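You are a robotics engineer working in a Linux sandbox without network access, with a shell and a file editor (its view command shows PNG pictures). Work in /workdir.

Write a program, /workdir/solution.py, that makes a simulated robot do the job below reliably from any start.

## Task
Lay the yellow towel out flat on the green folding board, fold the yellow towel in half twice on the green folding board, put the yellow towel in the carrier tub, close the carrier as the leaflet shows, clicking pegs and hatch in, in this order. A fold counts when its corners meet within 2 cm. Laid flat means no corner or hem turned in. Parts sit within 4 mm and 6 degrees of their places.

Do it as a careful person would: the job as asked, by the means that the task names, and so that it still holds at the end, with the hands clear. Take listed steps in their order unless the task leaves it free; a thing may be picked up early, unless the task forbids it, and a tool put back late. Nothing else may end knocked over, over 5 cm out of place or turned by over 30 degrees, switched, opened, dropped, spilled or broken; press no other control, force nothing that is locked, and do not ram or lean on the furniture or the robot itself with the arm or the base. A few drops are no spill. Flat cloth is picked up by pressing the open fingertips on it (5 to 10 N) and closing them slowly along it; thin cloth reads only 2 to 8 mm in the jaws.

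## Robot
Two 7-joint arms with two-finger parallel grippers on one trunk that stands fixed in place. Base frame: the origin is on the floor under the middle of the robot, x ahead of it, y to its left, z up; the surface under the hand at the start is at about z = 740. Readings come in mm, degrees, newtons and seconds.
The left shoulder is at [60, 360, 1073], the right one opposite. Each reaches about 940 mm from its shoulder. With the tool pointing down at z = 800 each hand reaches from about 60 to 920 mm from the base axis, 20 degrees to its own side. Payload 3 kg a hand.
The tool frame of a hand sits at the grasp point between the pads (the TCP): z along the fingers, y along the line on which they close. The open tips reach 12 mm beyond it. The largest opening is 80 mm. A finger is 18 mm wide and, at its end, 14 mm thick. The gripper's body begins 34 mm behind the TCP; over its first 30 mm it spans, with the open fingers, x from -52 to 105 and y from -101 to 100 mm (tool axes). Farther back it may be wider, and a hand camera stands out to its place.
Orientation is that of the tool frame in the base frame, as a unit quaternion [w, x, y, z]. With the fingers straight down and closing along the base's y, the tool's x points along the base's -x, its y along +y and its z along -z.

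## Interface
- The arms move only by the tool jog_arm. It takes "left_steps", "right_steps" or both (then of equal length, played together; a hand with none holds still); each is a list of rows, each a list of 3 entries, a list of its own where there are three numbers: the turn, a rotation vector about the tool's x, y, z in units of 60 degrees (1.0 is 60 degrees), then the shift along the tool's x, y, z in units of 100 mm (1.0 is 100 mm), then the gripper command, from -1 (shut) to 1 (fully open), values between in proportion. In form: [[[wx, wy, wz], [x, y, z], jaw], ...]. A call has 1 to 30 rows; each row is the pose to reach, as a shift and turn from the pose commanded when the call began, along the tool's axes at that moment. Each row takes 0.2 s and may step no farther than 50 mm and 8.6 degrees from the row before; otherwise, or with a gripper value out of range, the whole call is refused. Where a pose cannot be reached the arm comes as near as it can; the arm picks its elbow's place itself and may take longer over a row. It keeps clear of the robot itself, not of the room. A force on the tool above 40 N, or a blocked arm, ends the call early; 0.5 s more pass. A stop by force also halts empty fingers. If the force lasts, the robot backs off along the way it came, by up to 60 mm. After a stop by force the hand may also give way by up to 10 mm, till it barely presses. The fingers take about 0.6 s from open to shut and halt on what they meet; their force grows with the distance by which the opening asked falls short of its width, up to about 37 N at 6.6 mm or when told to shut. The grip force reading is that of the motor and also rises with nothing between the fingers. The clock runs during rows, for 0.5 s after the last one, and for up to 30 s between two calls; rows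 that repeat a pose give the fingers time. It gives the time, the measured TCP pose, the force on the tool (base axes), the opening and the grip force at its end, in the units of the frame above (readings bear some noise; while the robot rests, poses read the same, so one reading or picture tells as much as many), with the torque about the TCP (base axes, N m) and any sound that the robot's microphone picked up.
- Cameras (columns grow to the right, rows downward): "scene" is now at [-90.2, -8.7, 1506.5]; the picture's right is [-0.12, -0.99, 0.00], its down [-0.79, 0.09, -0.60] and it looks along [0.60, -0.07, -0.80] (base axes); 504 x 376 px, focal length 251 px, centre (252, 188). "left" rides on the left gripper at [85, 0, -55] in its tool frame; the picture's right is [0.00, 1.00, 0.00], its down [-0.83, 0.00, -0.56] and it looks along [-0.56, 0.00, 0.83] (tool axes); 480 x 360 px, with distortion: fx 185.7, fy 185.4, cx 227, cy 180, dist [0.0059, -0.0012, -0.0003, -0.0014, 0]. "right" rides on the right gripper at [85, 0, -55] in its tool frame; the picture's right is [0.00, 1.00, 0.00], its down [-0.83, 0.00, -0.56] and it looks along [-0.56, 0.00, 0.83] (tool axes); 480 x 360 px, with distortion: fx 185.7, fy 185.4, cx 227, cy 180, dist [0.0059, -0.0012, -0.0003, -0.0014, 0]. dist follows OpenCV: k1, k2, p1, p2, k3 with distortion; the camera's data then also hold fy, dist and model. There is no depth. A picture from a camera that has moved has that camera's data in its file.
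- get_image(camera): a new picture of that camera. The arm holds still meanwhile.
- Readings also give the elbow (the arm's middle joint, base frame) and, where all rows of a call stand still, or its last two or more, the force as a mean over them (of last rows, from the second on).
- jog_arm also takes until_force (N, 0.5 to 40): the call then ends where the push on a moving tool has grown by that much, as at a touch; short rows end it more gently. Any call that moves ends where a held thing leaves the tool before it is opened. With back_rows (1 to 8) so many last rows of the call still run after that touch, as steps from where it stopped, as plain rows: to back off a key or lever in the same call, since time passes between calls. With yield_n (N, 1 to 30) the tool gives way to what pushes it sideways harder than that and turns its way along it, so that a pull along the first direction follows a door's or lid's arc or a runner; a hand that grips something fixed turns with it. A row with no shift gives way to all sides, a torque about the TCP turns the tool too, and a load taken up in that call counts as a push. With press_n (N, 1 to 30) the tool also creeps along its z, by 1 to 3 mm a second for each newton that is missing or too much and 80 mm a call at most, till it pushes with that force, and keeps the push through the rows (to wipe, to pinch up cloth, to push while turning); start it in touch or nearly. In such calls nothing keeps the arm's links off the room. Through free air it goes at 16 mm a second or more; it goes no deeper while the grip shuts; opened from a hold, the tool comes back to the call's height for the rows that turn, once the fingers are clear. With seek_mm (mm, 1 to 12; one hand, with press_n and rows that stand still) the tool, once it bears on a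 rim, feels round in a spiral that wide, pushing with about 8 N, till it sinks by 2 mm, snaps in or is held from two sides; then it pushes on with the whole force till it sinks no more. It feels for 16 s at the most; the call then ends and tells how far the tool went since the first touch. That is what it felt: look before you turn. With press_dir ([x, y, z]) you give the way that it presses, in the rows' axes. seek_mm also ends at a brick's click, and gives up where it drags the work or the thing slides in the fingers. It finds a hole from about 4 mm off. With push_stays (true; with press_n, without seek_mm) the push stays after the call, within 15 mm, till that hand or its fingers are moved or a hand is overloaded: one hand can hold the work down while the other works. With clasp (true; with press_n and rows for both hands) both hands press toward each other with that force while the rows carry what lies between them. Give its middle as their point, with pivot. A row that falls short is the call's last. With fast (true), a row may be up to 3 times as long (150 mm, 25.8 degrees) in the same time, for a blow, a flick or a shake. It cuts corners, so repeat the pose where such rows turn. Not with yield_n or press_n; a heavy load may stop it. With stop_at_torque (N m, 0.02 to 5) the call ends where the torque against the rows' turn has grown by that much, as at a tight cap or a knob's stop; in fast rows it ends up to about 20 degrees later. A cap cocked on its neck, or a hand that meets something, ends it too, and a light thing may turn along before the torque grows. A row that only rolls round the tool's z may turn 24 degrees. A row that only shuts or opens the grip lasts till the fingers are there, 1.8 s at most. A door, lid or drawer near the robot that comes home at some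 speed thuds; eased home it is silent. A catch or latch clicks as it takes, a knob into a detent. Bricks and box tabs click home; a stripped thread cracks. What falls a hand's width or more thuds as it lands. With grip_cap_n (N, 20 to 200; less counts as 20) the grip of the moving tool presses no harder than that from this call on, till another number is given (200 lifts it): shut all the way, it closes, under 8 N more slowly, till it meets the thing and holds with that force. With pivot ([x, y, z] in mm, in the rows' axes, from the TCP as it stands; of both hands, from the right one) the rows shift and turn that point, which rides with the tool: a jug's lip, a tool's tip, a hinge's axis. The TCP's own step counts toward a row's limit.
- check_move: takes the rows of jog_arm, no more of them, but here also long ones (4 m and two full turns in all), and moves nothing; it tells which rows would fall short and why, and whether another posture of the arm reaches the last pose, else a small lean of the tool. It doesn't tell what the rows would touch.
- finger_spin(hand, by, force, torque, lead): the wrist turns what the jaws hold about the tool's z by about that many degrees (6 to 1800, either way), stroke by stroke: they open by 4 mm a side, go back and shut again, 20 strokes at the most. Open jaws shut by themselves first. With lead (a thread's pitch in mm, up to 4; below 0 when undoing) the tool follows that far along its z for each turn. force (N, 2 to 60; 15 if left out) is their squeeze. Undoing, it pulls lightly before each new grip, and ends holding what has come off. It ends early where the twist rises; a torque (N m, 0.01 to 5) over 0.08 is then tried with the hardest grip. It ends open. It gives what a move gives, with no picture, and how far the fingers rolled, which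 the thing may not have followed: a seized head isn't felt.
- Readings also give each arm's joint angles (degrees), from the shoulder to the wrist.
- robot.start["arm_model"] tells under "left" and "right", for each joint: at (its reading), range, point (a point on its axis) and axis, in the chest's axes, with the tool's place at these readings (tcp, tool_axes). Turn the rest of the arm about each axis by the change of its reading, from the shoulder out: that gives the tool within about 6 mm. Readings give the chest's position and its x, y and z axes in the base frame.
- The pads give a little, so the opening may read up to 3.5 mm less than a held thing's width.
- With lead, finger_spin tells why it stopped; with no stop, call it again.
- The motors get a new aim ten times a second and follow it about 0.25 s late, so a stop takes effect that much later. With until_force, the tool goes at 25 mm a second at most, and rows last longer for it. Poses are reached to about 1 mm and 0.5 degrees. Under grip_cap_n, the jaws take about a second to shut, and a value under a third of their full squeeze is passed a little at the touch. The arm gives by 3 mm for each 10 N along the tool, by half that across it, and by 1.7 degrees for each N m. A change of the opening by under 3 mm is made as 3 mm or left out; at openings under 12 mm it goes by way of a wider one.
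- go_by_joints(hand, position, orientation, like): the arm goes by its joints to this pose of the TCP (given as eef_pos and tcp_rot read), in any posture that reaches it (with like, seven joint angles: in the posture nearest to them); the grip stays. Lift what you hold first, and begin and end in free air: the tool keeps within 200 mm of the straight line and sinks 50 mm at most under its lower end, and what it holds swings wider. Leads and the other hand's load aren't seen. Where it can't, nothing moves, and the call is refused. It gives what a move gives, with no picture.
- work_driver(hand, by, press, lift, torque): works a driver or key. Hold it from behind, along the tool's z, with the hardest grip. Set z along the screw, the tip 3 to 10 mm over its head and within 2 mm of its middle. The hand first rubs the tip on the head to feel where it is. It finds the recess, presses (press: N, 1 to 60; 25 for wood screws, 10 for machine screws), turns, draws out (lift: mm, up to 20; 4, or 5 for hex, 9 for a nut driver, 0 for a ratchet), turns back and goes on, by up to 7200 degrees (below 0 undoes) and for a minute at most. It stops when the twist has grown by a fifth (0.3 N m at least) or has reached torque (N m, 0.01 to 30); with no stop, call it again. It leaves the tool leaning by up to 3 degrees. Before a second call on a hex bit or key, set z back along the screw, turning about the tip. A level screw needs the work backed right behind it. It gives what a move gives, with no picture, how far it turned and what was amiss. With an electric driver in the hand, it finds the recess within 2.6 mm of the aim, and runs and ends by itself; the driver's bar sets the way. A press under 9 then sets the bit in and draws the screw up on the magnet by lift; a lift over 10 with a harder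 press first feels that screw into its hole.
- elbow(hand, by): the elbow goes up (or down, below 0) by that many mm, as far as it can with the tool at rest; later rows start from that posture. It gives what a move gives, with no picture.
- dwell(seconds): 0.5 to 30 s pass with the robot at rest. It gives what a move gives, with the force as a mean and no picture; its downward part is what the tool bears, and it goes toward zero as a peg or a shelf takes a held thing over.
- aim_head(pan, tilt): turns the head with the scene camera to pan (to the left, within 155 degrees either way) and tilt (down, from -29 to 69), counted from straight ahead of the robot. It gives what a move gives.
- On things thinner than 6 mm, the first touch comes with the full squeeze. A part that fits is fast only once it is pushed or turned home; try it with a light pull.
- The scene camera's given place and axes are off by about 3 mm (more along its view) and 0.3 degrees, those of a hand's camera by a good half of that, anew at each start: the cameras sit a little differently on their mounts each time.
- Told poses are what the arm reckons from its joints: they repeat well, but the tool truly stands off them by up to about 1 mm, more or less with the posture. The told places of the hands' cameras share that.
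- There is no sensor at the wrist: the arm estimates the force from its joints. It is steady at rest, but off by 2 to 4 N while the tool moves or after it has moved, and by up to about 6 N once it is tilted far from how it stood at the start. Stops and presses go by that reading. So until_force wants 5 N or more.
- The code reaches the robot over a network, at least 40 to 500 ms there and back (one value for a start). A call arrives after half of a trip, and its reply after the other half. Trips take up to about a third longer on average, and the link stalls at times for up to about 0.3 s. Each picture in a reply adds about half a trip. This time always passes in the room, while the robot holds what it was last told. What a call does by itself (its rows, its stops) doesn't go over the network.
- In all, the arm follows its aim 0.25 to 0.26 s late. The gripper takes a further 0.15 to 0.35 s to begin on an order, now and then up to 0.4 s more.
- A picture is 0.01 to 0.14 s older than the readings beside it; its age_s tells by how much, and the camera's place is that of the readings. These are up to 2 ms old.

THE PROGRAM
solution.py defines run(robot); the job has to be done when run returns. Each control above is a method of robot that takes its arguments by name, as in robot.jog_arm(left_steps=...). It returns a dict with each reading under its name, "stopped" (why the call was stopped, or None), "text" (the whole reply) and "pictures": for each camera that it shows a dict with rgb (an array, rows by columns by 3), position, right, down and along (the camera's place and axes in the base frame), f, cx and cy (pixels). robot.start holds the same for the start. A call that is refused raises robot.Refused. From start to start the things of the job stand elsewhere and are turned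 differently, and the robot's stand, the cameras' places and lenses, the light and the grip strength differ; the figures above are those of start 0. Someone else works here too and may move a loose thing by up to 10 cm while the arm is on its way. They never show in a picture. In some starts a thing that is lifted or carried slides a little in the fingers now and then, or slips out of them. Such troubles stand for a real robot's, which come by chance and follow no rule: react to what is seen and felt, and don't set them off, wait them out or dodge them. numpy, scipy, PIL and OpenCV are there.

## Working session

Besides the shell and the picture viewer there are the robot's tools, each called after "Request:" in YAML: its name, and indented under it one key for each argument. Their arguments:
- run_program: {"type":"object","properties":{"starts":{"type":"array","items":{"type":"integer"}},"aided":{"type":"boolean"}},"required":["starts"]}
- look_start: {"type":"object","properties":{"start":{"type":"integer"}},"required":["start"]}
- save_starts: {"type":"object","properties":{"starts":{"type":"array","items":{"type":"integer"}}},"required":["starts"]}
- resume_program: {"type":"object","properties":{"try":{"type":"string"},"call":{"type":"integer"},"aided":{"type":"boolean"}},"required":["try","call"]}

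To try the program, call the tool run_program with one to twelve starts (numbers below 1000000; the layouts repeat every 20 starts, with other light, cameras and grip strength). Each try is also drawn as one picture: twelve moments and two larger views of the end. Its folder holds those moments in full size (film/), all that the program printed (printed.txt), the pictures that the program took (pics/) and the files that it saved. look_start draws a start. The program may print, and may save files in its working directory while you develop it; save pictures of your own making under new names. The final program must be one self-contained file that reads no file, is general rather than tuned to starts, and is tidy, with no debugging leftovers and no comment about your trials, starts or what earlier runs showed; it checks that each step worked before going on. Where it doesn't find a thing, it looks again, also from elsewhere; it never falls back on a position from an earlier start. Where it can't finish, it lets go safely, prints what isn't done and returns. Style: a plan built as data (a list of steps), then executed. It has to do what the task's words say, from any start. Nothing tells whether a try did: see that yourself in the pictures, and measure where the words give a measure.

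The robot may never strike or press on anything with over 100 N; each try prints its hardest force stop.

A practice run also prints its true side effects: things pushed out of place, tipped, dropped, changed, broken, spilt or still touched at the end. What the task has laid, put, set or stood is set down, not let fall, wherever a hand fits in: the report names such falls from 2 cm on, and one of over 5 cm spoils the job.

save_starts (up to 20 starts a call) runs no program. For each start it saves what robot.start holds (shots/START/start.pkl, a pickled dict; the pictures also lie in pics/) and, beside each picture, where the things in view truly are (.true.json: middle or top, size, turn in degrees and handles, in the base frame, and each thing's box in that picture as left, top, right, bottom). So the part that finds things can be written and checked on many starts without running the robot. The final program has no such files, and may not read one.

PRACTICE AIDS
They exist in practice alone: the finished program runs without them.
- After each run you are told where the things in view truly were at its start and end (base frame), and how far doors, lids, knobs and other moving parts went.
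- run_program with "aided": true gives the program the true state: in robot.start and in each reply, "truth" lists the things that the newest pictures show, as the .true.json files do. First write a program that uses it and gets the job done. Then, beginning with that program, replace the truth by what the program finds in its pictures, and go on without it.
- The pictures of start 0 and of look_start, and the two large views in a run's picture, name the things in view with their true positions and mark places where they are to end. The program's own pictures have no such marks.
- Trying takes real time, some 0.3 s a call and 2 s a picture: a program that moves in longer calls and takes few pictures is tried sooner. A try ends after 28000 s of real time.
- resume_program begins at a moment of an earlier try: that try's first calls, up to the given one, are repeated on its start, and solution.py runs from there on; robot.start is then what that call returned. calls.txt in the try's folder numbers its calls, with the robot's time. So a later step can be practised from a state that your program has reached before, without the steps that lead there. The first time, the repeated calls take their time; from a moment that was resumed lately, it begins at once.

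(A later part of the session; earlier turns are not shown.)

```bash
cd /workdir/dev; echo; cat old_stow.txt; grep -n "def stow" -A60 old_p6_straddle.txt | head -90
```

```text
    def stow(self, shape, inset=60):
        """Take all four layers at the open edge, and draw the hanging towel out on the floor of the tub."""
        tub, inward = self.things['tub'], -shape.normals[0]
        along = unit(shape.corners[1] - shape.corners[0])
        edge = shape.corners[0] + inset * along
        quarter = turn(Z, heading(tub[:, 0]) + 90 - heading(inward))
        top = carry(tub, [inset - shape.lengths()[0] / 2, 55, 106])
        hand, rotation = self.take_edge(HANDS, edge, inward, 4, 62, 20, lambda rotation: [
            frame(top + 80 * Z, quarter @ rotation), frame(carry(tub, [0, 0, 60]), quarter @ rotation)])
        start = self.hands.pose(hand)[:3, 3]
        self.hands.move(hand, *(frame(start + way * inward + rise * Z, rotation)
                                for way, rise in ((10, 30), (50, 90), (70, 150))), step=15)
        self.check_hold([hand], 10)
        self.hands.move(hand, frame(at_height(top, start[2] + 150), quarter @ rotation), step=25)
        self.hands.move(hand, frame(top, quarter @ rotation), step=15)
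        self.sweep({hand: (lay(top, -78 * tub[:3, 1], 62, 10), quarter @ rotation)})
        self.check_hold([hand], 10)
        self.let_go([hand], (25, 35, 45, 50, 50), -15 * tub[:3, 1])
        self.place = tub[:3, 3]

    def stow_by_fold(self, shape, share=0.5):
        """Take all four layers at the last fold, and draw the hanging towel out on the floor of the tub."""
        tub, inward = self.things['tub'], shape.left
        edge = shape.along(1, share)
        quarter = turn(Z, heading(tub[:, 0]) + 180 - heading(inward))
        aside = (0.5 - share) * 128
        top, end = carry(tub, [[-100, -aside, 190], [55, -aside, 42]])
        hand, rotation = self.take_edge(HANDS, edge, inward, 4, 62, 20, lambda rotation: [
            frame(top + 50 * Z, quarter @ rotation), frame(end + 25 * Z, quarter @ rotation)])
        start = self.hands.pose(hand)[:3, 3]
        self.hands.move(hand, *(frame(start + way * inward + rise * Z, rotation)
                                for way, rise in ((10, 35), (45, 100), (90, 165), (100, 215))), step=15)
        self.check_hold([hand], 10)
        self.hands.move(hand, frame(at_height(top, start[2] + 215), quarter @ rotation), step=20, hold=3)
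        self.hands.move(hand, frame(top, quarter @ rotation), step=12)
        self.eyes.take(OTHER[hand])
        touched = top + 45 * tub[:3, 0] - 36 * Z
        self.sweep({hand: ([*np.linspace(top, touched, 6)[1:], *lay(touched, at_height(end - touched, 0), (touched - end)[2], 14)], quarter @ rotation)})
        self.check_hold([hand], 10)
        self.let_go([hand], (25, 35, 45, 50, 50), 10 * tub[:3, 0])
        self.place = tub[:3, 3]
    def stow(self, shape, slant=45, inset=0, wide=56, most=20, force=7):
        """Take all four layers at their corners, and draw the hanging towel out on the floor of the tub."""
        tub, along = self.things['tub'], unit(shape.corners[1] - shape.corners[0])
        inward = turn(Z, -slant) @ np.cross(Z, along)
        edge = shape.corners[0] + inset * along + 4 * inward * (slant > 20)
        held = edge + (wide - 9) * inward - shape.centre
        quarter = turn(Z, heading(tub[:, 0]) + SPIN - heading(np.cross(Z, along)))
        way = -unit(quarter @ held)
        end = at_height(tub[:3, 3] + quarter @ (held - 7 * inward), TABLE + 36)
        hang = ((shape.corners - shape.centre - held) @ quarter.T @ way).max()
        top = at_height(end + (hang - 10) * way, TABLE + TIP + 12 + hang)
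        hand, rotation = self.take_edge(HANDS, edge, inward, 4, wide, most, lambda rotation: [
            frame(top + 50 * Z, quarter @ rotation), frame(end + 50 * Z, quarter @ rotation)], force)
        start, rise = self.hands.pose(hand)[:3, 3], hang + 60
        log('STOW', held, hang, top, end, hand)
        self.hands.move(hand, *(frame(start + share * hang * quarter.T @ way + up * rise * Z, rotation)
                                for share, up in ((0.05, 0.15), (0.3, 0.45), (0.55, 0.75), (0.7, 1))), step=15)
        self.check_hold([hand], 6)
        self.eyes.take('scene'); self.eyes.robot.towel()
        self.hands.move(hand, frame(at_height(top, start[2] + rise), quarter @ rotation), step=20, hold=3)
        self.hands.move(hand, frame(top, quarter @ rotation), step=12)
        self.eyes.take('scene'); self.eyes.robot.towel()
        touched = top - 0.25 * hang * way - 0.2 * hang * Z
        self.sweep({hand: ([*np.linspace(top, touched, 6)[1:],
                            *lay(touched, at_height(end - touched, 0), (touched - end)[2], 14)], quarter @ rotation)})
        self.check_hold([hand], 6)
        self.let_go([hand], (25, 35, 45, 50, 50))
        self.place = tub[:3, 3]
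416:    def stow(self):
417-        """Take all four layers across their corners, and draw the hanging towel out on the floor of the tub."""
418-        hands, tub = self.hands, self.eyes.look('tub')
419-        shape = self.look(4)
420-        along = unit(shape.corners[1] - shape.corners[0])
421-        inward = unit(along + np.cross(Z, along))
422-        point = at_height(shape.corners[0] + 24 * inward, BOARD_TOP + TIP)
423-        held = unit(at_height(point - shape.centre, 0))
424-        hang = ((point - shape.corners) @ held).max()
425-        courses, choices = [], lattice((0, 180), (0, -10, 10, -20, 20), (-90, 90))
426-        for facing, lean, spin in choices:
427-            rotation = tool(heading(inward) + facing, lean)
428-            quarter = turn(Z, heading(tub[:, 0]) + spin - heading(np.cross(Z, along)))
429-            take = frame(point + TIP * rotation[:, 2] * [-1, -1, 0] + 9 * abs(rotation[2, 0]) * Z, rotation)
430-            end = at_height(tub[:3, 3] + quarter @ (take[:3, 3] - shape.centre), TABLE + 37)
431-            top = at_height(end - (hang - 10) * quarter @ held, TABLE + TIP + 12 + hang)
432-            courses.append([shifted(take, 50 * Z), shifted(take, 5 * Z), frame(top + 50 * Z, quarter @ rotation),
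433-                            frame(end + 50 * Z, quarter @ rotation)])
434-        hand, number, angles = hands.choose(HANDS, courses, OPEN, np.abs(choices[:, 1]) / 10)
435-        above, take, top, end = (shifted(pose, -lift * Z) for pose, lift in zip(courses[number], (0, 5, 50, 50)))
436-        hands.travel(hand, above, angles, OPEN)
437-        self.straddle(hand, take, inward)
438-        log('STOW', held, hang, top[:3, 3], end[:3, 3], hand, take[:3, 2] * 100)
439-        self.check_hold([hand], 6)
440-        start = hands.pose(hand)
441-        hands.move(hand, *(shifted(start, -share * hang * held + up * (hang + 70) * Z)
442-                           for share, up in ((0.05, 0.15), (0.3, 0.45), (0.55, 0.75), (0.7, 1))), step=15)
443-        self.check_hold([hand], 1.5)
444-        hands.move(hand, shifted(top, 60 * Z), step=20, hold=3, within=15)
445-        change = self.eyes.shift_of('tub')
446-        self.eyes.robot.towel(); log('SHIFT', change[:2, 3])
447-        top, end = change @ top, change @ end
448-        hands.move(hand, shifted(top, 60 * Z), top, step=12, within=15)
449-        rotation, top, end = top[:3, :3], top[:3, 3], end[:3, 3]
450-        touched = top + 0.25 * at_height(end - top, 0) - 0.2 * hang * Z
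451-        self.sweep({hand: ([*np.linspace(top, touched, 6)[1:],
452-                            *lay(touched, at_height(end - touched, 0), (touched - end)[2], 14)], rotation)})
453-        self.let_go([hand], (25, 35, 45, 55, 60, 60))
454-        self.place = self.things['tub'][:3, 3]
455-
456-    def check_stowed(self):
457-        shape = self.look(4, 'tub')
458-        _, (*half, rim) = SHAPES['tub'][0]
459-        local = carry(np.linalg.inv(self.things['tub']), shape.raised(shape.points[shape.yellow], TABLE + rim))
460-        log('INTUB', np.abs(local[:, :2]).max(0))
461-        if (np.abs(local[:, :2]) > np.subtract(half, 8)).any(1).sum() > 60:
462-            raise Trouble('the towel does not lie in the tub')
463-
464-    def release(self):
465-        """Lower what cloth a hand still holds, and open it."""
466-        hands = self.hands
467-        shut = [hand for hand in hands.free() if hands.grip[hand] < 10]
468-        holding = [hand for hand in shut if hands.opening(hand) > 1.2]
469-        if holding:
470-            hands.through({hand: [shifted(hands.pose(hand), min(BOARD_TOP + 36 - hands.pose(hand)[2, 3], 0) * Z)]
471-                           for hand in holding}, step=6, until_force=8)
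472-        if shut:
473-            self.let_go(shut, (15, 30, 40, 40))
```

```bash
cd /workdir/runs; ls; for r in 02 03; do for d in ${r}*_start*; do if [ -f $d/log.txt ] && grep -q "STOW" $d/log.txt; then echo -n "$d: "; grep -E "STOW|GAP" $d/log.txt | awk '/STOW/{printf "| "; next} {printf "%s ", $NF}'; echo; fi; done; done
```

```text
002_start0
003_start0
004_start0
004_start1
004_start2
005_start1
005_start10
005_start16
005_start19
005_start4
005_start6
006_start1
006_start10
006_start4
006_start6
007_start1
007_start10
007_start11
007_start19
007_start4
007_start6
008_start10
009_start15
010_start10
011_start21
011_start28
012_start21
012_start28
013_start107
013_start132
013_start153
013_start175
013_start198
013_start219
013_start23
013_start44
013_start65
013_start86
014_start0
014_start1
014_start2
014_start3
015_start0
015_start1
015_start2
015_start3
015_start4
015_start5
016_start0
016_start1
016_start2
016_start3
016_start4
016_start5
017_start0
017_start1
017_start2
017_start3
018_start0
018_start1
018_start3
019_start0
020_start7
021_start7
022_start2
023_start2
024_start0
024_start11
024_start2
024_start8
025_start0
026_start0
027_start0
028_start0
029_start0
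030_start0
031_start0
032_start3
033_start0
033_start15
033_start19
033_start2
033_start3
033_start8
034_start40
034_start41
034_start42
034_start43
034_start45
034_start46
034_start47
034_start48
034_start49
034_start50
034_start51
034_start64
035_start40
036_start40
036_start41
036_start42
036_start43
036_start44
036_start45
036_start52
036_start53
036_start54
037_start40
037_start42
037_start45
037_start47
037_start48
037_start49
037_start52
037_start53
037_start55
037_start56
037_start57
037_start58
038_start40
038_start42
038_start45
038_start47
038_start48
038_start49
038_start52
038_start53
038_start55
038_start56
038_start57
038_start58
024_start11: 23.0 | 39.6 
024_start2: 13.6 | 24.2 
024_start8: 11.4 | 
025_start0: 12.0 | 
026_start0: 12.0 | 
027_start0: 12.0 | 
028_start0: 12.0 | 
029_start0: 12.0 | | 12.0 12.0 24.5 
030_start0: 12.0 | | 76.0 75.2 
031_start0: 12.0 | | 5.1 11.7 18.0 17.5 
032_start3: 13.0 16.4 | | 7.6 8.5 8.6 19.0 
033_start0: 14.9 | | 14.8 16.6 19.2 16.2 
033_start15: 15.6 | | 13.9 17.2 17.0 18.0 
033_start19: 11.3 | | 16.5 18.2 17.1 16.5 
033_start2: 13.9 | | 14.3 26.0 24.1 22.0 
033_start3: 16.6 | | 14.3 13.9 34.9 40.3 
033_start8: 12.6 | | 14.8 18.4 17.2 19.6 
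034_start40: 14.2 14.2 | 13.0 18.0 
034_start41: 15.3 15.3 | 19.2 24.7 
034_start42: 12.0 12.0 | 16.0 21.4 
034_start43: 12.4 8.9 8.9 | 14.3 17.5 
034_start45: 10.2 7.2 7.2 | 49.2 
034_start46: 13.0 13.0 | 16.4 18.6 
034_start47: 15.8 15.8 | 26.9 23.4 
034_start48: 18.0 18.0 | 11.4 22.5 
034_start49: 13.5 14.4 14.4 | 14.2 28.8 
034_start50: 11.4 9.8 9.8 | 9.4 20.6 
034_start51: 13.3 13.3 | 10.6 29.3 
034_start64: 12.8 12.8 | 9.4 20.4 
036_start40: 14.3 14.3 | 23.4 12.4 
036_start41: 11.2 11.2 | 17.1 24.2 
036_start42: 12.2 12.2 | 14.4 15.1 
036_start43: 20.1 20.1 | 27.0 20.2 
036_start44: 15.8 15.8 15.8 | 
036_start45: 11.2 11.2 | 10.0 25.2 
036_start53: 23.3 23.3 | 22.7 37.1 
036_start54: 14.3 14.3 | 19.7 17.1 
037_start40: 17.7 16.5 16.5 | 16.3 | 
037_start42: 14.1 14.1 | 
037_start45: 12.0 12.0 | 
037_start47: 15.1 15.1 | 
037_start48: 14.6 13.3 13.3 | 15.0 32.2 
037_start49: 15.3 15.3 | 43.6 
037_start52: 14.0 13.0 13.0 | 40.3 24.2 
037_start53: 15.1 15.1 | 16.0 | 
037_start55: 13.0 13.0 | 
037_start56: 14.0 14.0 14.0 | 24.8 27.5 
037_start57: 18.9 17.3 17.3 | 47.7 48.7 
037_start58: 11.4 11.4 | 39.4 28.6 
038_start40: 20.2 16.2 16.2 | 15.8 47.4 54.6 66.6 68.4 
038_start42: 17.8 21.1 21.1 | 21.2 42.6 34.7 23.4 24.1 
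038_start45: 16.2 19.0 19.0 | 19.0 59.1 59.2 43.2 46.0 
038_start47: 23.6 19.8 19.8 | 22.8 46.5 39.4 25.8 26.4 
038_start48: 18.9 17.2 17.2 | 16.6 50.0 47.9 37.0 35.6 
038_start49: 21.1 21.2 21.2 | 21.2 40.2 47.0 34.1 33.1 
038_start52: 18.0 16.1 16.1 | 23.1 33.5 38.1 28.5 28.5 
038_start53: 17.7 18.4 18.4 | 20.2 54.4 48.3 31.8 34.2 
038_start55: 18.4 17.5 17.5 | 24.0 43.9 44.4 22.2 21.6 
038_start56: 18.7 17.1 17.1 | 17.2 47.8 35.9 23.7 23.7 
038_start57: 16.3 16.3 | 16.5 39.3 41.2 39.8 38.9 
038_start58: 14.9 17.3 17.3 | 17.5 52.8 47.4 42.3 42.3 
```

```bash
cd /workdir/runs; for d in 033_start* 034_start* 036_start*; do if grep -q "STOW" $d/log.txt; then echo "$d: "; grep -E "STOW|GAP" $d/log.txt | tail -5 | cut -c1-110; fi; done; grep -n "def straddle" -A22 ../dev/old_p6_straddle.txt; grep -n "def straddle" -A22 ../dev_bak2/p6_towel.py ../dev_bak1/p6_towel.py
```

```text
033_start0: 
STOW [-45.,60.8,0.] 189.9 [367.4,262.1,953.9] [507.2,375.2,777.] left [0.,0.,-100.]
   TRUE4 BL [409,132,763] TL [-7,2,8] TR [-2,-4,25] BR [0,-11,35] GAP 14.8
   TRUE4 BL [488,24,1021] TL [-6,2,8] TR [-1,-4,25] BR [3,-12,37] GAP 16.6
   TRUE4 BL [521,394,762] TL [1,4,11] TR [-2,-4,27] BR [-14,-8,37] GAP 19.2
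   TRUE4 BL [512,390,747] TL [11,7,24] TR [15,-6,40] BR [1,-1,48] GAP 16.2
033_start15: 
STOW [-37.4,66.6,0.] 184.9 [367.3,171.8,948.9] [509.7,273.2,777.] right [0.,0.,-100.]
   TRUE4 BL [434,33,760] TL [-12,2,17] TR [-2,5,32] BR [0,-5,38] GAP 13.9
   TRUE4 BL [497,-80,1014] TL [-11,2,16] TR [-2,4,32] BR [3,-8,41] GAP 17.2
   TRUE4 BL [522,287,766] TL [4,9,15] TR [7,-6,29] BR [-8,-3,36] GAP 17.0
   TRUE4 BL [516,284,754] TL [0,18,7] TR [7,11,23] BR [-8,8,30] GAP 18.0
033_start19: 
STOW [-40.7,64.,0.] 187.3 [465.1,218.2,951.3] [608.2,322.9,777.] left [0.,0.,-100.]
   TRUE4 BL [455,96,759] TL [4,7,2] TR [8,1,29] BR [0,-9,37] GAP 16.5
   TRUE4 BL [529,-15,1005] TL [1,8,11] TR [5,1,38] BR [-2,-10,46] GAP 18.2
   TRUE4 BL [620,333,750] TL [10,2,19] TR [5,-5,43] BR [-7,0,52] GAP 17.1
   TRUE4 BL [612,334,747] TL [12,9,9] TR [16,4,26] BR [7,5,40] GAP 16.5
033_start2: 
STOW [-43.8,61.8,0.] 187.3 [515.7,367.7,951.3] [657.5,474.1,777.] left [0.,0.,-100.]
   TRUE4 BL [515,237,760] TL [-10,-2,10] TR [-2,3,28] BR [4,-5,42] GAP 14.3
   TRUE4 BL [590,128,1014] TL [-10,-2,11] TR [-2,3,28] BR [14,-12,42] GAP 26.0
   TRUE4 BL [672,483,764] TL [-2,14,11] TR [-1,4,28] BR [-20,-2,39] GAP 24.1
   TRUE4 BL [674,474,752] TL [-1,22,4] TR [4,16,12] BR [-17,11,21] GAP 22.0
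033_start3: 
STOW [-40.9,64.,0.] 190.9 [412.7,166.,954.9] [559.2,272.1,777.] left [0.,0.,-100.]
   TRUE4 BL [434,42,763] TL [-3,4,18] TR [9,-1,27] BR [3,-9,31] GAP 14.3
   TRUE4 BL [505,-72,1023] TL [-3,4,17] TR [9,0,27] BR [4,-8,31] GAP 13.9
   TRUE4 BL [542,281,747] TL [32,14,34] TR [30,0,45] BR [24,5,50] GAP 34.9
   TRUE4 BL [537,285,747] TL [40,-1,9] TR [39,-10,15] BR [32,-3,23] GAP 40.3
033_start8: 
STOW [-43.1,62.7,0.] 186.8 [367.4,367.4,950.8] [509.4,472.9,777.] left [0.,0.,-100.]
   TRUE4 BL [427,234,762] TL [-13,-7,17] TR [-3,0,29] BR [-2,-4,40] GAP 14.8
   TRUE4 BL [501,126,1016] TL [-14,-5,16] TR [-3,0,29] BR [4,-9,39] GAP 18.4
   TRUE4 BL [523,487,767] TL [-1,12,16] TR [-1,0,28] BR [-11,-2,36] GAP 17.2
   TRUE4 BL [530,474,753] TL [4,18,12] TR [8,7,20] BR [-11,12,30] GAP 19.6
034_start40: 
   TRUE4 BL [409,145,759] TL [-9,-1,6] TR [-7,2,12] BR [-9,-11,18] GAP 14.2
   TRUE4 BL [409,145,759] TL [-9,-1,6] TR [-7,2,12] BR [-9,-11,18] GAP 14.2
STOW [-0.5,0.8,0.] 184.9 [366.7,273.7,948.9] [512.9,369.8,777.] left [0.,0.,-100.]
   TRUE4 BL [380,281,998] TL [0,13,8] TR [-1,13,23] BR [-7,7,25] GAP 13.0
   TRUE4 BL [524,371,747] TL [0,13,1] TR [4,16,11] BR [-6,17,16] GAP 18.0
034_start41: 
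   TRUE4 BL [465,93,759] TL [-12,-1,9] TR [-11,5,16] BR [-13,-8,20] GAP 15.3
   TRUE4 BL [465,93,759] TL [-12,-1,9] TR [-11,5,16] BR [-13,-8,20] GAP 15.3
STOW [-0.5,0.9,0.] 188.5 [464.5,226.6,952.5] [615.7,321.5,777.] left [0.,0.,-100.]
   TRUE4 BL [467,227,1001] TL [6,9,7] TR [12,9,24] BR [-3,-3,40] GAP 19.2
   TRUE4 BL [623,311,747] TL [-1,21,1] TR [13,21,6] BR [2,15,19] GAP 24.7
034_start42: 
   TRUE4 BL [516,240,759] TL [-11,-2,5] TR [-10,3,11] BR [-9,-8,18] GAP 12.0
   TRUE4 BL [516,240,759] TL [-11,-2,5] TR [-10,3,11] BR [-9,-8,18] GAP 12.0
STOW [-0.6,0.8,0.] 189.0 [515.7,371.6,953.] [664.1,471.7,777.] left [0.,0.,-100.]
   TRUE4 BL [525,376,998] TL [5,9,9] TR [-1,16,24] BR [-4,11,31] GAP 16.0
   TRUE4 BL [662,481,751] TL [-1,16,-4] TR [4,21,10] BR [-2,21,21] GAP 21.4
034_start43: 
   TRUE4 BL [436,47,759] TL [-8,4,13] TR [-1,3,16] BR [-6,-4,20] GAP 8.9
   TRUE4 BL [436,47,759] TL [-8,4,13] TR [-1,3,16] BR [-6,-4,20] GAP 8.9
STOW [-0.5,0.8,0.] 186.1 [417.1,167.9,950.1] [558.7,272.6,777.] left [0.,0.,-100.]
   TRUE4 BL [428,180,995] TL [3,14,16] TR [2,3,27] BR [0,2,34] GAP 14.3
   TRUE4 BL [569,276,749] TL [4,17,9] TR [9,5,14] BR [4,15,21] GAP 17.5
034_start45: 
   TRUE4 BL [515,243,759] TL [-4,-1,11] TR [0,0,15] BR [-2,-10,20] GAP 10.2
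   TRUE4 BL [515,243,759] TL [-3,3,11] TR [0,2,15] BR [-4,-4,20] GAP 7.2
   TRUE4 BL [515,243,759] TL [-3,3,11] TR [0,2,15] BR [-4,-4,20] GAP 7.2
STOW [-0.6,0.8,0.] 185.8 [518.9,369.2,949.8] [660.2,473.7,777.] left [0.,0.,-100.]
   TRUE4 BL [523,429,813] TL [12,-39,184] TR [11,-48,206] BR [11,-48,213] GAP 49.2
034_start46: 
   TRUE4 BL [472,40,759] TL [-8,0,6] TR [-2,5,12] BR [-7,-7,18] GAP 13.0
   TRUE4 BL [472,40,759] TL [-8,0,6] TR [-2,5,12] BR [-7,-7,18] GAP 13.0
STOW [-0.5,0.9,0.] 182.2 [469.,175.7,946.2] [612.,271.7,777.] left [0.,0.,-100.]
   TRUE4 BL [483,193,991] TL [4,4,16] TR [2,-3,31] BR [-6,-9,39] GAP 16.4
   TRUE4 BL [625,281,752] TL [5,11,15] TR [14,3,24] BR [-1,14,35] GAP 18.6
034_start47: 
   TRUE4 BL [455,236,759] TL [-11,-3,10] TR [-5,6,15] BR [-10,-9,20] GAP 15.8
   TRUE4 BL [455,236,759] TL [-11,-3,10] TR [-5,6,15] BR [-10,-9,20] GAP 15.8
STOW [-0.5,0.9,0.] 187.1 [465.3,378.1,951.1] [616.3,470.7,777.] left [0.,0.,-100.]
   TRUE4 BL [470,384,1002] TL [6,4,7] TR [13,0,25] BR [-13,-7,40] GAP 26.9
   TRUE4 BL [602,490,747] TL [6,17,3] TR [18,15,10] BR [-1,7,21] GAP 23.4
034_start48: 
   TRUE4 BL [420,239,759] TL [-10,-4,13] TR [-6,-3,18] BR [-10,-15,20] GAP 18.0
   TRUE4 BL [420,239,759] TL [-10,-4,13] TR [-6,-3,18] BR [-10,-15,20] GAP 18.0
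STOW [-0.6,0.8,0.] 182.7 [364.5,371.6,946.7] [508.,467.7,777.] left [0.,0.,-100.]
   TRUE4 BL [377,379,990] TL [7,9,12] TR [2,8,27] BR [-3,7,25] GAP 11.4
   TRUE4 BL [519,468,755] TL [0,20,2] TR [0,19,11] BR [-8,21,14] GAP 22.5
034_start49: 
   TRUE4 BL [423,85,759] TL [-6,2,10] TR [0,8,14] BR [-8,-4,19] GAP 14.4
   TRUE4 BL [423,85,759] TL [-6,2,10] TR [0,8,14] BR [-8,-4,19] GAP 14.4
STOW [-0.5,0.9,0.] 182.7 [364.6,225.9,946.7] [511.4,317.,777.] right [-11.5,13.,-98.5]
   TRUE4 BL [374,234,997] TL [6,8,13] TR [8,-1,29] BR [-3,8,33] GAP 14.2
   TRUE4 BL [503,322,747] TL [8,18,12] TR [18,15,27] BR [16,24,32] GAP 28.8
034_start50: 
   TRUE4 BL [443,84,759] TL [-2,4,7] TR [0,9,13] BR [-4,0,20] GAP 9.8
   TRUE4 BL [443,84,759] TL [-2,4,7] TR [0,9,13] BR [-4,0,20] GAP 9.8
STOW [-0.5,0.9,0.] 183.5 [419.2,226.6,947.5] [562.2,324.8,777.] left [0.,0.,-100.]
   TRUE4 BL [431,241,999] TL [5,8,12] TR [6,4,23] BR [0,3,34] GAP 9.4
   TRUE4 BL [573,332,753] TL [9,13,13] TR [14,11,20] BR [8,19,26] GAP 20.6
034_start51: 
   TRUE4 BL [442,141,759] TL [-12,-2,9] TR [-7,7,14] BR [-10,-6,20] GAP 13.3
   TRUE4 BL [442,141,759] TL [-12,-2,9] TR [-7,7,14] BR [-10,-6,20] GAP 13.3
STOW [-0.5,0.9,0.] 188.0 [420.5,269.5,952.] [572.7,361.8,777.] left [0.,0.,-100.]
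   TRUE4 BL [433,277,1006] TL [5,7,6] TR [6,3,21] BR [-2,10,17] GAP 10.6
   TRUE4 BL [597,349,752] TL [2,19,4] TR [9,22,12] BR [-4,29,6] GAP 29.3
034_start64: 
   TRUE4 BL [452,84,759] TL [-9,-1,10] TR [-4,3,15] BR [-10,-8,19] GAP 12.8
   TRUE4 BL [452,84,759] TL [-9,-1,10] TR [-4,3,15] BR [-10,-8,19] GAP 12.8
STOW [-0.5,0.9,0.] 186.8 [465.5,220.5,950.8] [611.4,320.5,777.] left [0.,0.,-100.]
   TRUE4 BL [477,232,998] TL [4,7,12] TR [3,3,31] BR [-4,2,32] GAP 9.4
   TRUE4 BL [612,326,747] TL [4,20,7] TR [11,17,19] BR [1,20,28] GAP 20.4
036_start40: 
   TRUE4 BL [403,141,759] TL [-5,2,6] TR [0,7,12] BR [-6,-6,17] GAP 14.3
   TRUE4 BL [403,141,759] TL [-5,2,6] TR [0,7,12] BR [-6,-6,17] GAP 14.3
STOW [-0.5,0.9,0.] 187.7 [367.6,277.3,951.7] [519.1,370.2,777.] left [0.,0.,-100.]
   TRUE4 BL [378,287,1001] TL [4,2,17] TR [-4,-7,42] BR [-14,-13,43] GAP 23.4
   TRUE4 BL [529,369,747] TL [6,10,4] TR [12,3,19] BR [0,5,24] GAP 12.4
036_start41: 
   TRUE4 BL [450,93,759] TL [-1,1,9] TR [-2,6,15] BR [-7,-4,19] GAP 11.2
   TRUE4 BL [450,93,759] TL [-1,1,9] TR [-2,6,15] BR [-7,-4,19] GAP 11.2
STOW [-0.5,0.8,0.] 181.6 [465.8,228.5,945.6] [612.2,318.,777.] left [0.,0.,-100.]
   TRUE4 BL [479,238,988] TL [3,6,16] TR [8,9,27] BR [2,17,21] GAP 17.1
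   TRUE4 BL [620,324,747] TL [8,4,6] TR [18,8,10] BR [12,21,5] GAP 24.2
036_start42: 
   TRUE4 BL [506,237,759] TL [7,5,7] TR [7,10,13] BR [5,5,18] GAP 12.2
   TRUE4 BL [506,237,759] TL [7,5,7] TR [7,10,13] BR [5,5,18] GAP 12.2
STOW [-0.5,0.8,0.] 188.1 [518.7,376.5,952.1] [668.9,472.2,777.] left [0.,0.,-100.]
   TRUE4 BL [529,392,995] TL [4,-5,28] TR [8,-11,33] BR [-4,-3,47] GAP 14.4
   TRUE4 BL [673,485,747] TL [12,-1,23] TR [15,2,31] BR [13,4,37] GAP 15.1
036_start43: 
   TRUE4 BL [426,56,759] TL [-10,5,6] TR [-14,4,11] BR [-20,-2,16] GAP 20.1
   TRUE4 BL [426,56,759] TL [-10,5,6] TR [-14,4,11] BR [-20,-2,16] GAP 20.1
STOW [-0.7,0.8,0.] 193.8 [413.,171.9,957.8] [566.6,272.8,777.] left [0.,0.,-100.]
   TRUE4 BL [414,172,1008] TL [8,9,-1] TR [4,6,24] BR [-13,-8,40] GAP 27.0
   TRUE4 BL [573,259,750] TL [10,7,7] TR [10,11,20] BR [-3,20,26] GAP 20.2
036_start44: 
   TRUE4 BL [438,92,759] TL [4,3,5] TR [6,8,12] BR [-7,-1,17] GAP 15.8
   TRUE4 BL [438,92,759] TL [10,4,6] TR [12,9,12] BR [-1,0,17] GAP 15.8
   TRUE4 BL [438,92,759] TL [10,4,6] TR [12,9,12] BR [-1,0,17] GAP 15.8
STOW [-0.6,0.8,0.] 182.3 [470.3,219.7,946.3] [609.4,321.4,777.] left [0.,0.,-100.]
036_start45: 
   TRUE4 BL [500,243,759] TL [4,3,5] TR [5,8,12] BR [0,-2,18] GAP 11.2
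   TRUE4 BL [500,243,759] TL [4,3,5] TR [5,8,12] BR [0,-2,18] GAP 11.2
STOW [-0.6,0.8,0.] 185.8 [517.5,376.5,949.8] [665.8,470.8,777.] left [0.,0.,-100.]
   TRUE4 BL [529,386,1000] TL [3,7,14] TR [4,6,24] BR [-4,0,41] GAP 10.0
   TRUE4 BL [660,485,747] TL [17,-2,0] TR [25,-3,2] BR [21,2,13] GAP 25.2
036_start53: 
   TRUE4 BL [415,146,759] TL [-10,4,5] TR [-14,4,11] BR [-23,-4,15] GAP 23.3
   TRUE4 BL [415,146,759] TL [-10,4,5] TR [-14,4,11] BR [-23,-4,15] GAP 23.3
STOW [-0.7,0.7,0.] 187.9 [364.1,271.4,951.9] [512.6,369.3,777.] left [0.,0.,-100.]
   TRUE4 BL [371,279,999] TL [13,6,2] TR [17,6,12] BR [15,17,10] GAP 22.7
   TRUE4 BL [517,369,751] TL [8,16,4] TR [12,21,9] BR [9,36,1] GAP 37.1
036_start54: 
   TRUE4 BL [459,234,759] TL [-7,1,8] TR [4,6,14] BR [-2,-7,19] GAP 14.3
   TRUE4 BL [459,234,759] TL [-7,1,8] TR [4,6,14] BR [-2,-7,19] GAP 14.3
STOW [-0.5,0.9,0.] 187.9 [465.5,371.,951.9] [611.4,472.9,777.] left [0.,0.,-100.]
   TRUE4 BL [479,382,1001] TL [-2,12,13] TR [1,-1,28] BR [-12,-5,39] GAP 19.7
   TRUE4 BL [615,486,747] TL [2,17,8] TR [9,12,27] BR [-2,9,34] GAP 17.1
405:    def straddle(self, hand, pose, inward):
406-        """Shut the jaws along the bare board on both sides of a corner, moving out if a finger lands on cloth."""
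407-        for back in (0, 4, 8):
408-            self.hands.move(hand, shifted(pose, 22 * Z - back * inward), step=14)
409-            self.press({hand: shifted(pose, -back * inward)}, 5)
410-            log('LAND', back, (self.hands.pose(hand) - pose)[2, 3])
411-            if (self.hands.pose(hand) - pose)[2, 3] < 1.6:
412-                break
413-        pose = shifted(self.hands.pose(hand), 0.5 * Z)
414-        self.hands.follow({hand: [(pose, opening) for opening in [*np.arange(OPEN - 3.5, 0, -3.5), 0, 0, 0, 0]]})
415-
416-    def stow(self):
417-        """Take all four layers across their corners, and draw the hanging towel out on the floor of the tub."""
418-        hands, tub = self.hands, self.eyes.look('tub')
419-        shape = self.look(4)
420-        along = unit(shape.corners[1] - shape.corners[0])
421-        inward = unit(along + np.cross(Z, along))
422-        point = at_height(shape.corners[0] + 24 * inward, BOARD_TOP + TIP)
423-        held = unit(at_height(point - shape.centre, 0))
424-        hang = ((point - shape.corners) @ held).max()
425-        courses, choices = [], lattice((0, 180), (0, -10, 10, -20, 20), (-90, 90))
426-        for facing, lean, spin in choices:
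427-            rotation = tool(heading(inward) + facing, lean)
```

```bash
cd /workdir/dev; for d in ../runs/038_start*; do echo "== $d"; grep -E "TROUBLE|TRUE2|LAYERS|AIM|TOP|TRUE4" $d/log.txt | awk '/TRUE4/{n++} n<3' | cut -c1-150; done
```

```text
== ../runs/038_start40
   TRUE2 B [[414,172],[411,-184]] T-B [[-4,5],[-2,6]]
LAYERS [409.3,171.1] -5.0 8.6 [406.4,-176.5] -5.0 5.9
   TRUE2 B [[414,173],[412,-184]] T-B [[-4,8],[-3,10]]
LAYERS [409.3,176.] -5.0 8.1 [406.2,-170.7] -5.0 9.3
AIM [409.3,176.] -5.0 [411.7,162.]
   TRUE4 BL [413,168,759] TL [-8,0,8] TR [9,11,15] BR [6,-4,20] GAP 20.2
TOP [422.4,163.9,778.] 6.9 14.0 miss [-10.7,-1.9,0.]
   TRUE4 BL [412,168,759] TL [-11,-1,8] TR [1,9,16] BR [-5,-6,20] GAP 16.2
TOP [410.2,162.,778.] 5.8 13.3 miss [1.5,-0.1,0.]
== ../runs/038_start42
   TRUE2 B [[525,293],[524,-63]] T-B [[-10,5],[-8,8]]
LAYERS [513.8,291.9] -5.0 9.6 [515.8,-55.2] -5.0 5.8
   TRUE2 B [[526,293],[524,-63]] T-B [[-10,9],[-9,12]]
LAYERS [515.4,295.8] -5.0 9.6 [515.1,-51.2] -5.0 8.4
AIM [515.4,295.8] -5.0 [517.9,281.8]
   TRUE4 BL [524,287,759] TL [-14,-2,6] TR [0,9,16] BR [0,-6,22] GAP 17.8
TOP [527.2,280.6,778.] 5.7 14.9 miss [-9.3,1.2,0.]
   TRUE4 BL [524,287,759] TL [-21,-2,5] TR [-8,9,15] BR [-11,-6,22] GAP 21.1
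TOP [516.5,279.7,778.] 6.5 14.5 miss [1.4,2.,0.]
== ../runs/038_start45
   TRUE2 B [[523,292],[521,-63]] T-B [[-10,6],[-1,8]]
LAYERS [512.6,293.3] -5.0 9.7 [516.5,-50.7] -5.0 9.3
AIM [512.6,293.3] -5.0 [515.2,279.3]
   TRUE4 BL [522,287,759] TL [-14,0,8] TR [1,6,14] BR [-1,-7,19] GAP 16.2
TOP [524.,279.5,778.] 6.0 13.4 miss [-8.8,-0.2,0.]
   TRUE4 BL [522,287,759] TL [-19,-1,7] TR [-4,5,15] BR [-10,-8,19] GAP 19.0
TOP [514.3,281.6,778.] 5.5 10.4 miss [0.9,-2.3,0.]
== ../runs/038_start47
   TRUE2 B [[464,292],[459,-64]] T-B [[-11,6],[-2,10]]
LAYERS [452.2,294.8] -5.0 9.1 [452.2,-50.3] -5.0 8.7
AIM [452.2,294.8] -5.0 [454.7,280.8]
   TRUE4 BL [462,289,759] TL [-16,-3,7] TR [3,11,14] BR [2,-5,19] GAP 23.6
TOP [465.4,284.4,778.] 7.4 14.6 miss [-10.6,-3.6,0.]
   TRUE4 BL [462,289,759] TL [-18,-5,7] TR [-3,8,14] BR [-10,-9,18] GAP 19.8
TOP [453.,283.7,778.] 4.5 12.1 miss [1.8,-2.8,0.]
== ../runs/038_start48
   TRUE2 B [[432,291],[435,-63]] T-B [[-4,3],[2,2]]
LAYERS [425.3,289.7] -5.0 8.5 [430.3,-57.] -5.0 6.4
   TRUE2 B [[432,292],[435,-63]] T-B [[-5,6],[0,6]]
LAYERS [425.6,293.4] -5.0 9.0 [429.5,-53.8] -5.0 7.0
AIM [425.6,293.4] -5.0 [428.3,279.4]
   TRUE4 BL [430,286,759] TL [-9,-3,13] TR [7,7,15] BR [4,-7,19] GAP 18.9
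TOP [436.8,277.9,778.] 7.2 15.1 miss [-8.5,1.5,0.]
   TRUE4 BL [430,286,759] TL [-11,-3,13] TR [3,7,16] BR [-4,-6,20] GAP 17.2
TOP [428.3,282.1,778.] 6.0 11.1 miss [-0.,-2.7,0.]
== ../runs/038_start49
   TRUE2 B [[433,150],[425,-205]] T-B [[-11,4],[-3,6]]
LAYERS [422.2,148.2] -5.0 9.4 [419.2,-195.] -5.0 5.2
   TRUE2 B [[433,150],[425,-205]] T-B [[-10,9],[-3,10]]
LAYERS [423.3,153.6] -5.0 9.1 [418.8,-191.1] -5.0 9.1
AIM [423.3,153.6] -5.0 [425.6,139.6]
   TRUE4 BL [432,146,759] TL [-15,-1,5] TR [3,10,12] BR [-1,-4,18] GAP 21.1
TOP [434.4,141.2,778.] 6.6 13.2 miss [-8.8,-1.6,0.]
   TRUE4 BL [432,146,759] TL [-21,-3,4] TR [-7,8,12] BR [-12,-7,18] GAP 21.2
TOP [422.9,140.,778.] 6.5 11.9 miss [2.7,-0.4,0.]
== ../runs/038_start52
   TRUE2 B [[500,241],[502,-115]] T-B [[-11,5],[-3,9]]
LAYERS [488.6,242.] -5.0 9.6 [497.2,-104.6] -5.0 8.7
AIM [488.6,242.] -5.0 [491.4,228.1]
   TRUE4 BL [496,237,759] TL [-14,-2,9] TR [3,1,14] BR [1,-12,19] GAP 18.0
TOP [499.1,225.3,778.] 6.7 13.4 miss [-7.7,2.8,0.]
   TRUE4 BL [496,237,759] TL [-14,-1,8] TR [2,1,14] BR [-5,-11,19] GAP 16.1
TOP [493.8,229.7,778.] 5.0 8.9 miss [-2.4,-1.7,0.]
== ../runs/038_start53
   TRUE2 B [[429,199],[430,-158]] T-B [[-11,5],[-8,9]]
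LAYERS [419.3,198.7] -5.0 9.0 [421.,-147.6] -5.0 8.2
AIM [419.3,198.7] -5.0 [421.9,184.7]
   TRUE4 BL [428,197,759] TL [-16,-3,7] TR [-2,3,13] BR [1,-8,19] GAP 17.7
TOP [432.4,187.8,778.] 5.9 11.0 miss [-10.5,-3.1,0.]
   TRUE4 BL [427,197,759] TL [-18,-4,6] TR [-5,1,13] BR [-10,-12,19] GAP 18.4
TOP [419.8,185.6,778.] 5.4 11.9 miss [2.,-0.9,0.]
== ../runs/038_start55
   TRUE2 B [[440,96],[427,-260]] T-B [[-9,5],[-2,10]]
LAYERS [430.9,96.7] -5.0 8.9 [422.1,-249.9] -5.0 7.9
AIM [430.9,96.7] -5.0 [433.1,82.6]
   TRUE4 BL [440,97,759] TL [-10,2,9] TR [-1,-3,15] BR [-1,-14,20] GAP 18.4
TOP [440.7,83.2,778.] 5.4 16.1 miss [-7.6,-0.6,0.]
   TRUE4 BL [440,97,759] TL [-11,2,8] TR [-4,-3,15] BR [-9,-15,19] GAP 17.5
TOP [433.6,86.,778.] 4.9 13.7 miss [-0.5,-3.4,0.]
== ../runs/038_start56
   TRUE2 B [[446,86],[445,-271]] T-B [[-10,7],[-1,11]]
LAYERS [436.5,89.2] -5.0 9.1 [440.7,-256.5] -5.0 9.9
AIM [436.5,89.2] -5.0 [439.2,75.2]
   TRUE4 BL [445,85,759] TL [-15,-2,8] TR [3,3,13] BR [1,-9,18] GAP 18.7
TOP [449.4,76.3,778.] 7.8 12.3 miss [-10.2,-1.1,0.]
   TRUE4 BL [445,85,759] TL [-17,-2,7] TR [-4,2,13] BR [-10,-10,18] GAP 17.1
TOP [436.8,79.,778.] 5.0 7.5 miss [2.4,-3.8,0.]
== ../runs/038_start57
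   TRUE2 B [[419,201],[406,-156]] T-B [[-11,5],[-2,11]]
LAYERS [407.2,206.] -5.0 8.9 [400.3,-139.8] -5.0 10.2
AIM [407.2,206.] -5.0 [409.4,191.9]
   TRUE4 BL [417,196,759] TL [-15,-2,10] TR [-4,10,14] BR [-9,-5,19] GAP 16.3
TOP [411.2,192.2,778.] 6.4 14.5 miss [-1.8,-0.3,0.]
   TRUE4 BL [417,196,759] TL [-15,-2,10] TR [-4,10,14] BR [-9,-5,19] GAP 16.3
== ../runs/038_start58
   TRUE2 B [[441,241],[454,-116]] T-B [[-11,4],[-7,11]]
LAYERS [429.7,241.8] -5.0 9.8 [444.8,-101.9] -5.0 9.6
AIM [429.7,241.8] -5.0 [432.8,227.9]
   TRUE4 BL [440,235,759] TL [-14,-2,8] TR [-4,9,15] BR [-1,-5,19] GAP 14.9
TOP [439.9,229.9,778.] 4.6 13.9 miss [-7.1,-2.,0.]
   TRUE4 BL [440,235,759] TL [-17,-3,7] TR [-8,7,14] BR [-9,-8,19] GAP 17.3
TOP [433.3,226.5,778.] 5.5 14.4 miss [-0.6,1.4,0.]
```

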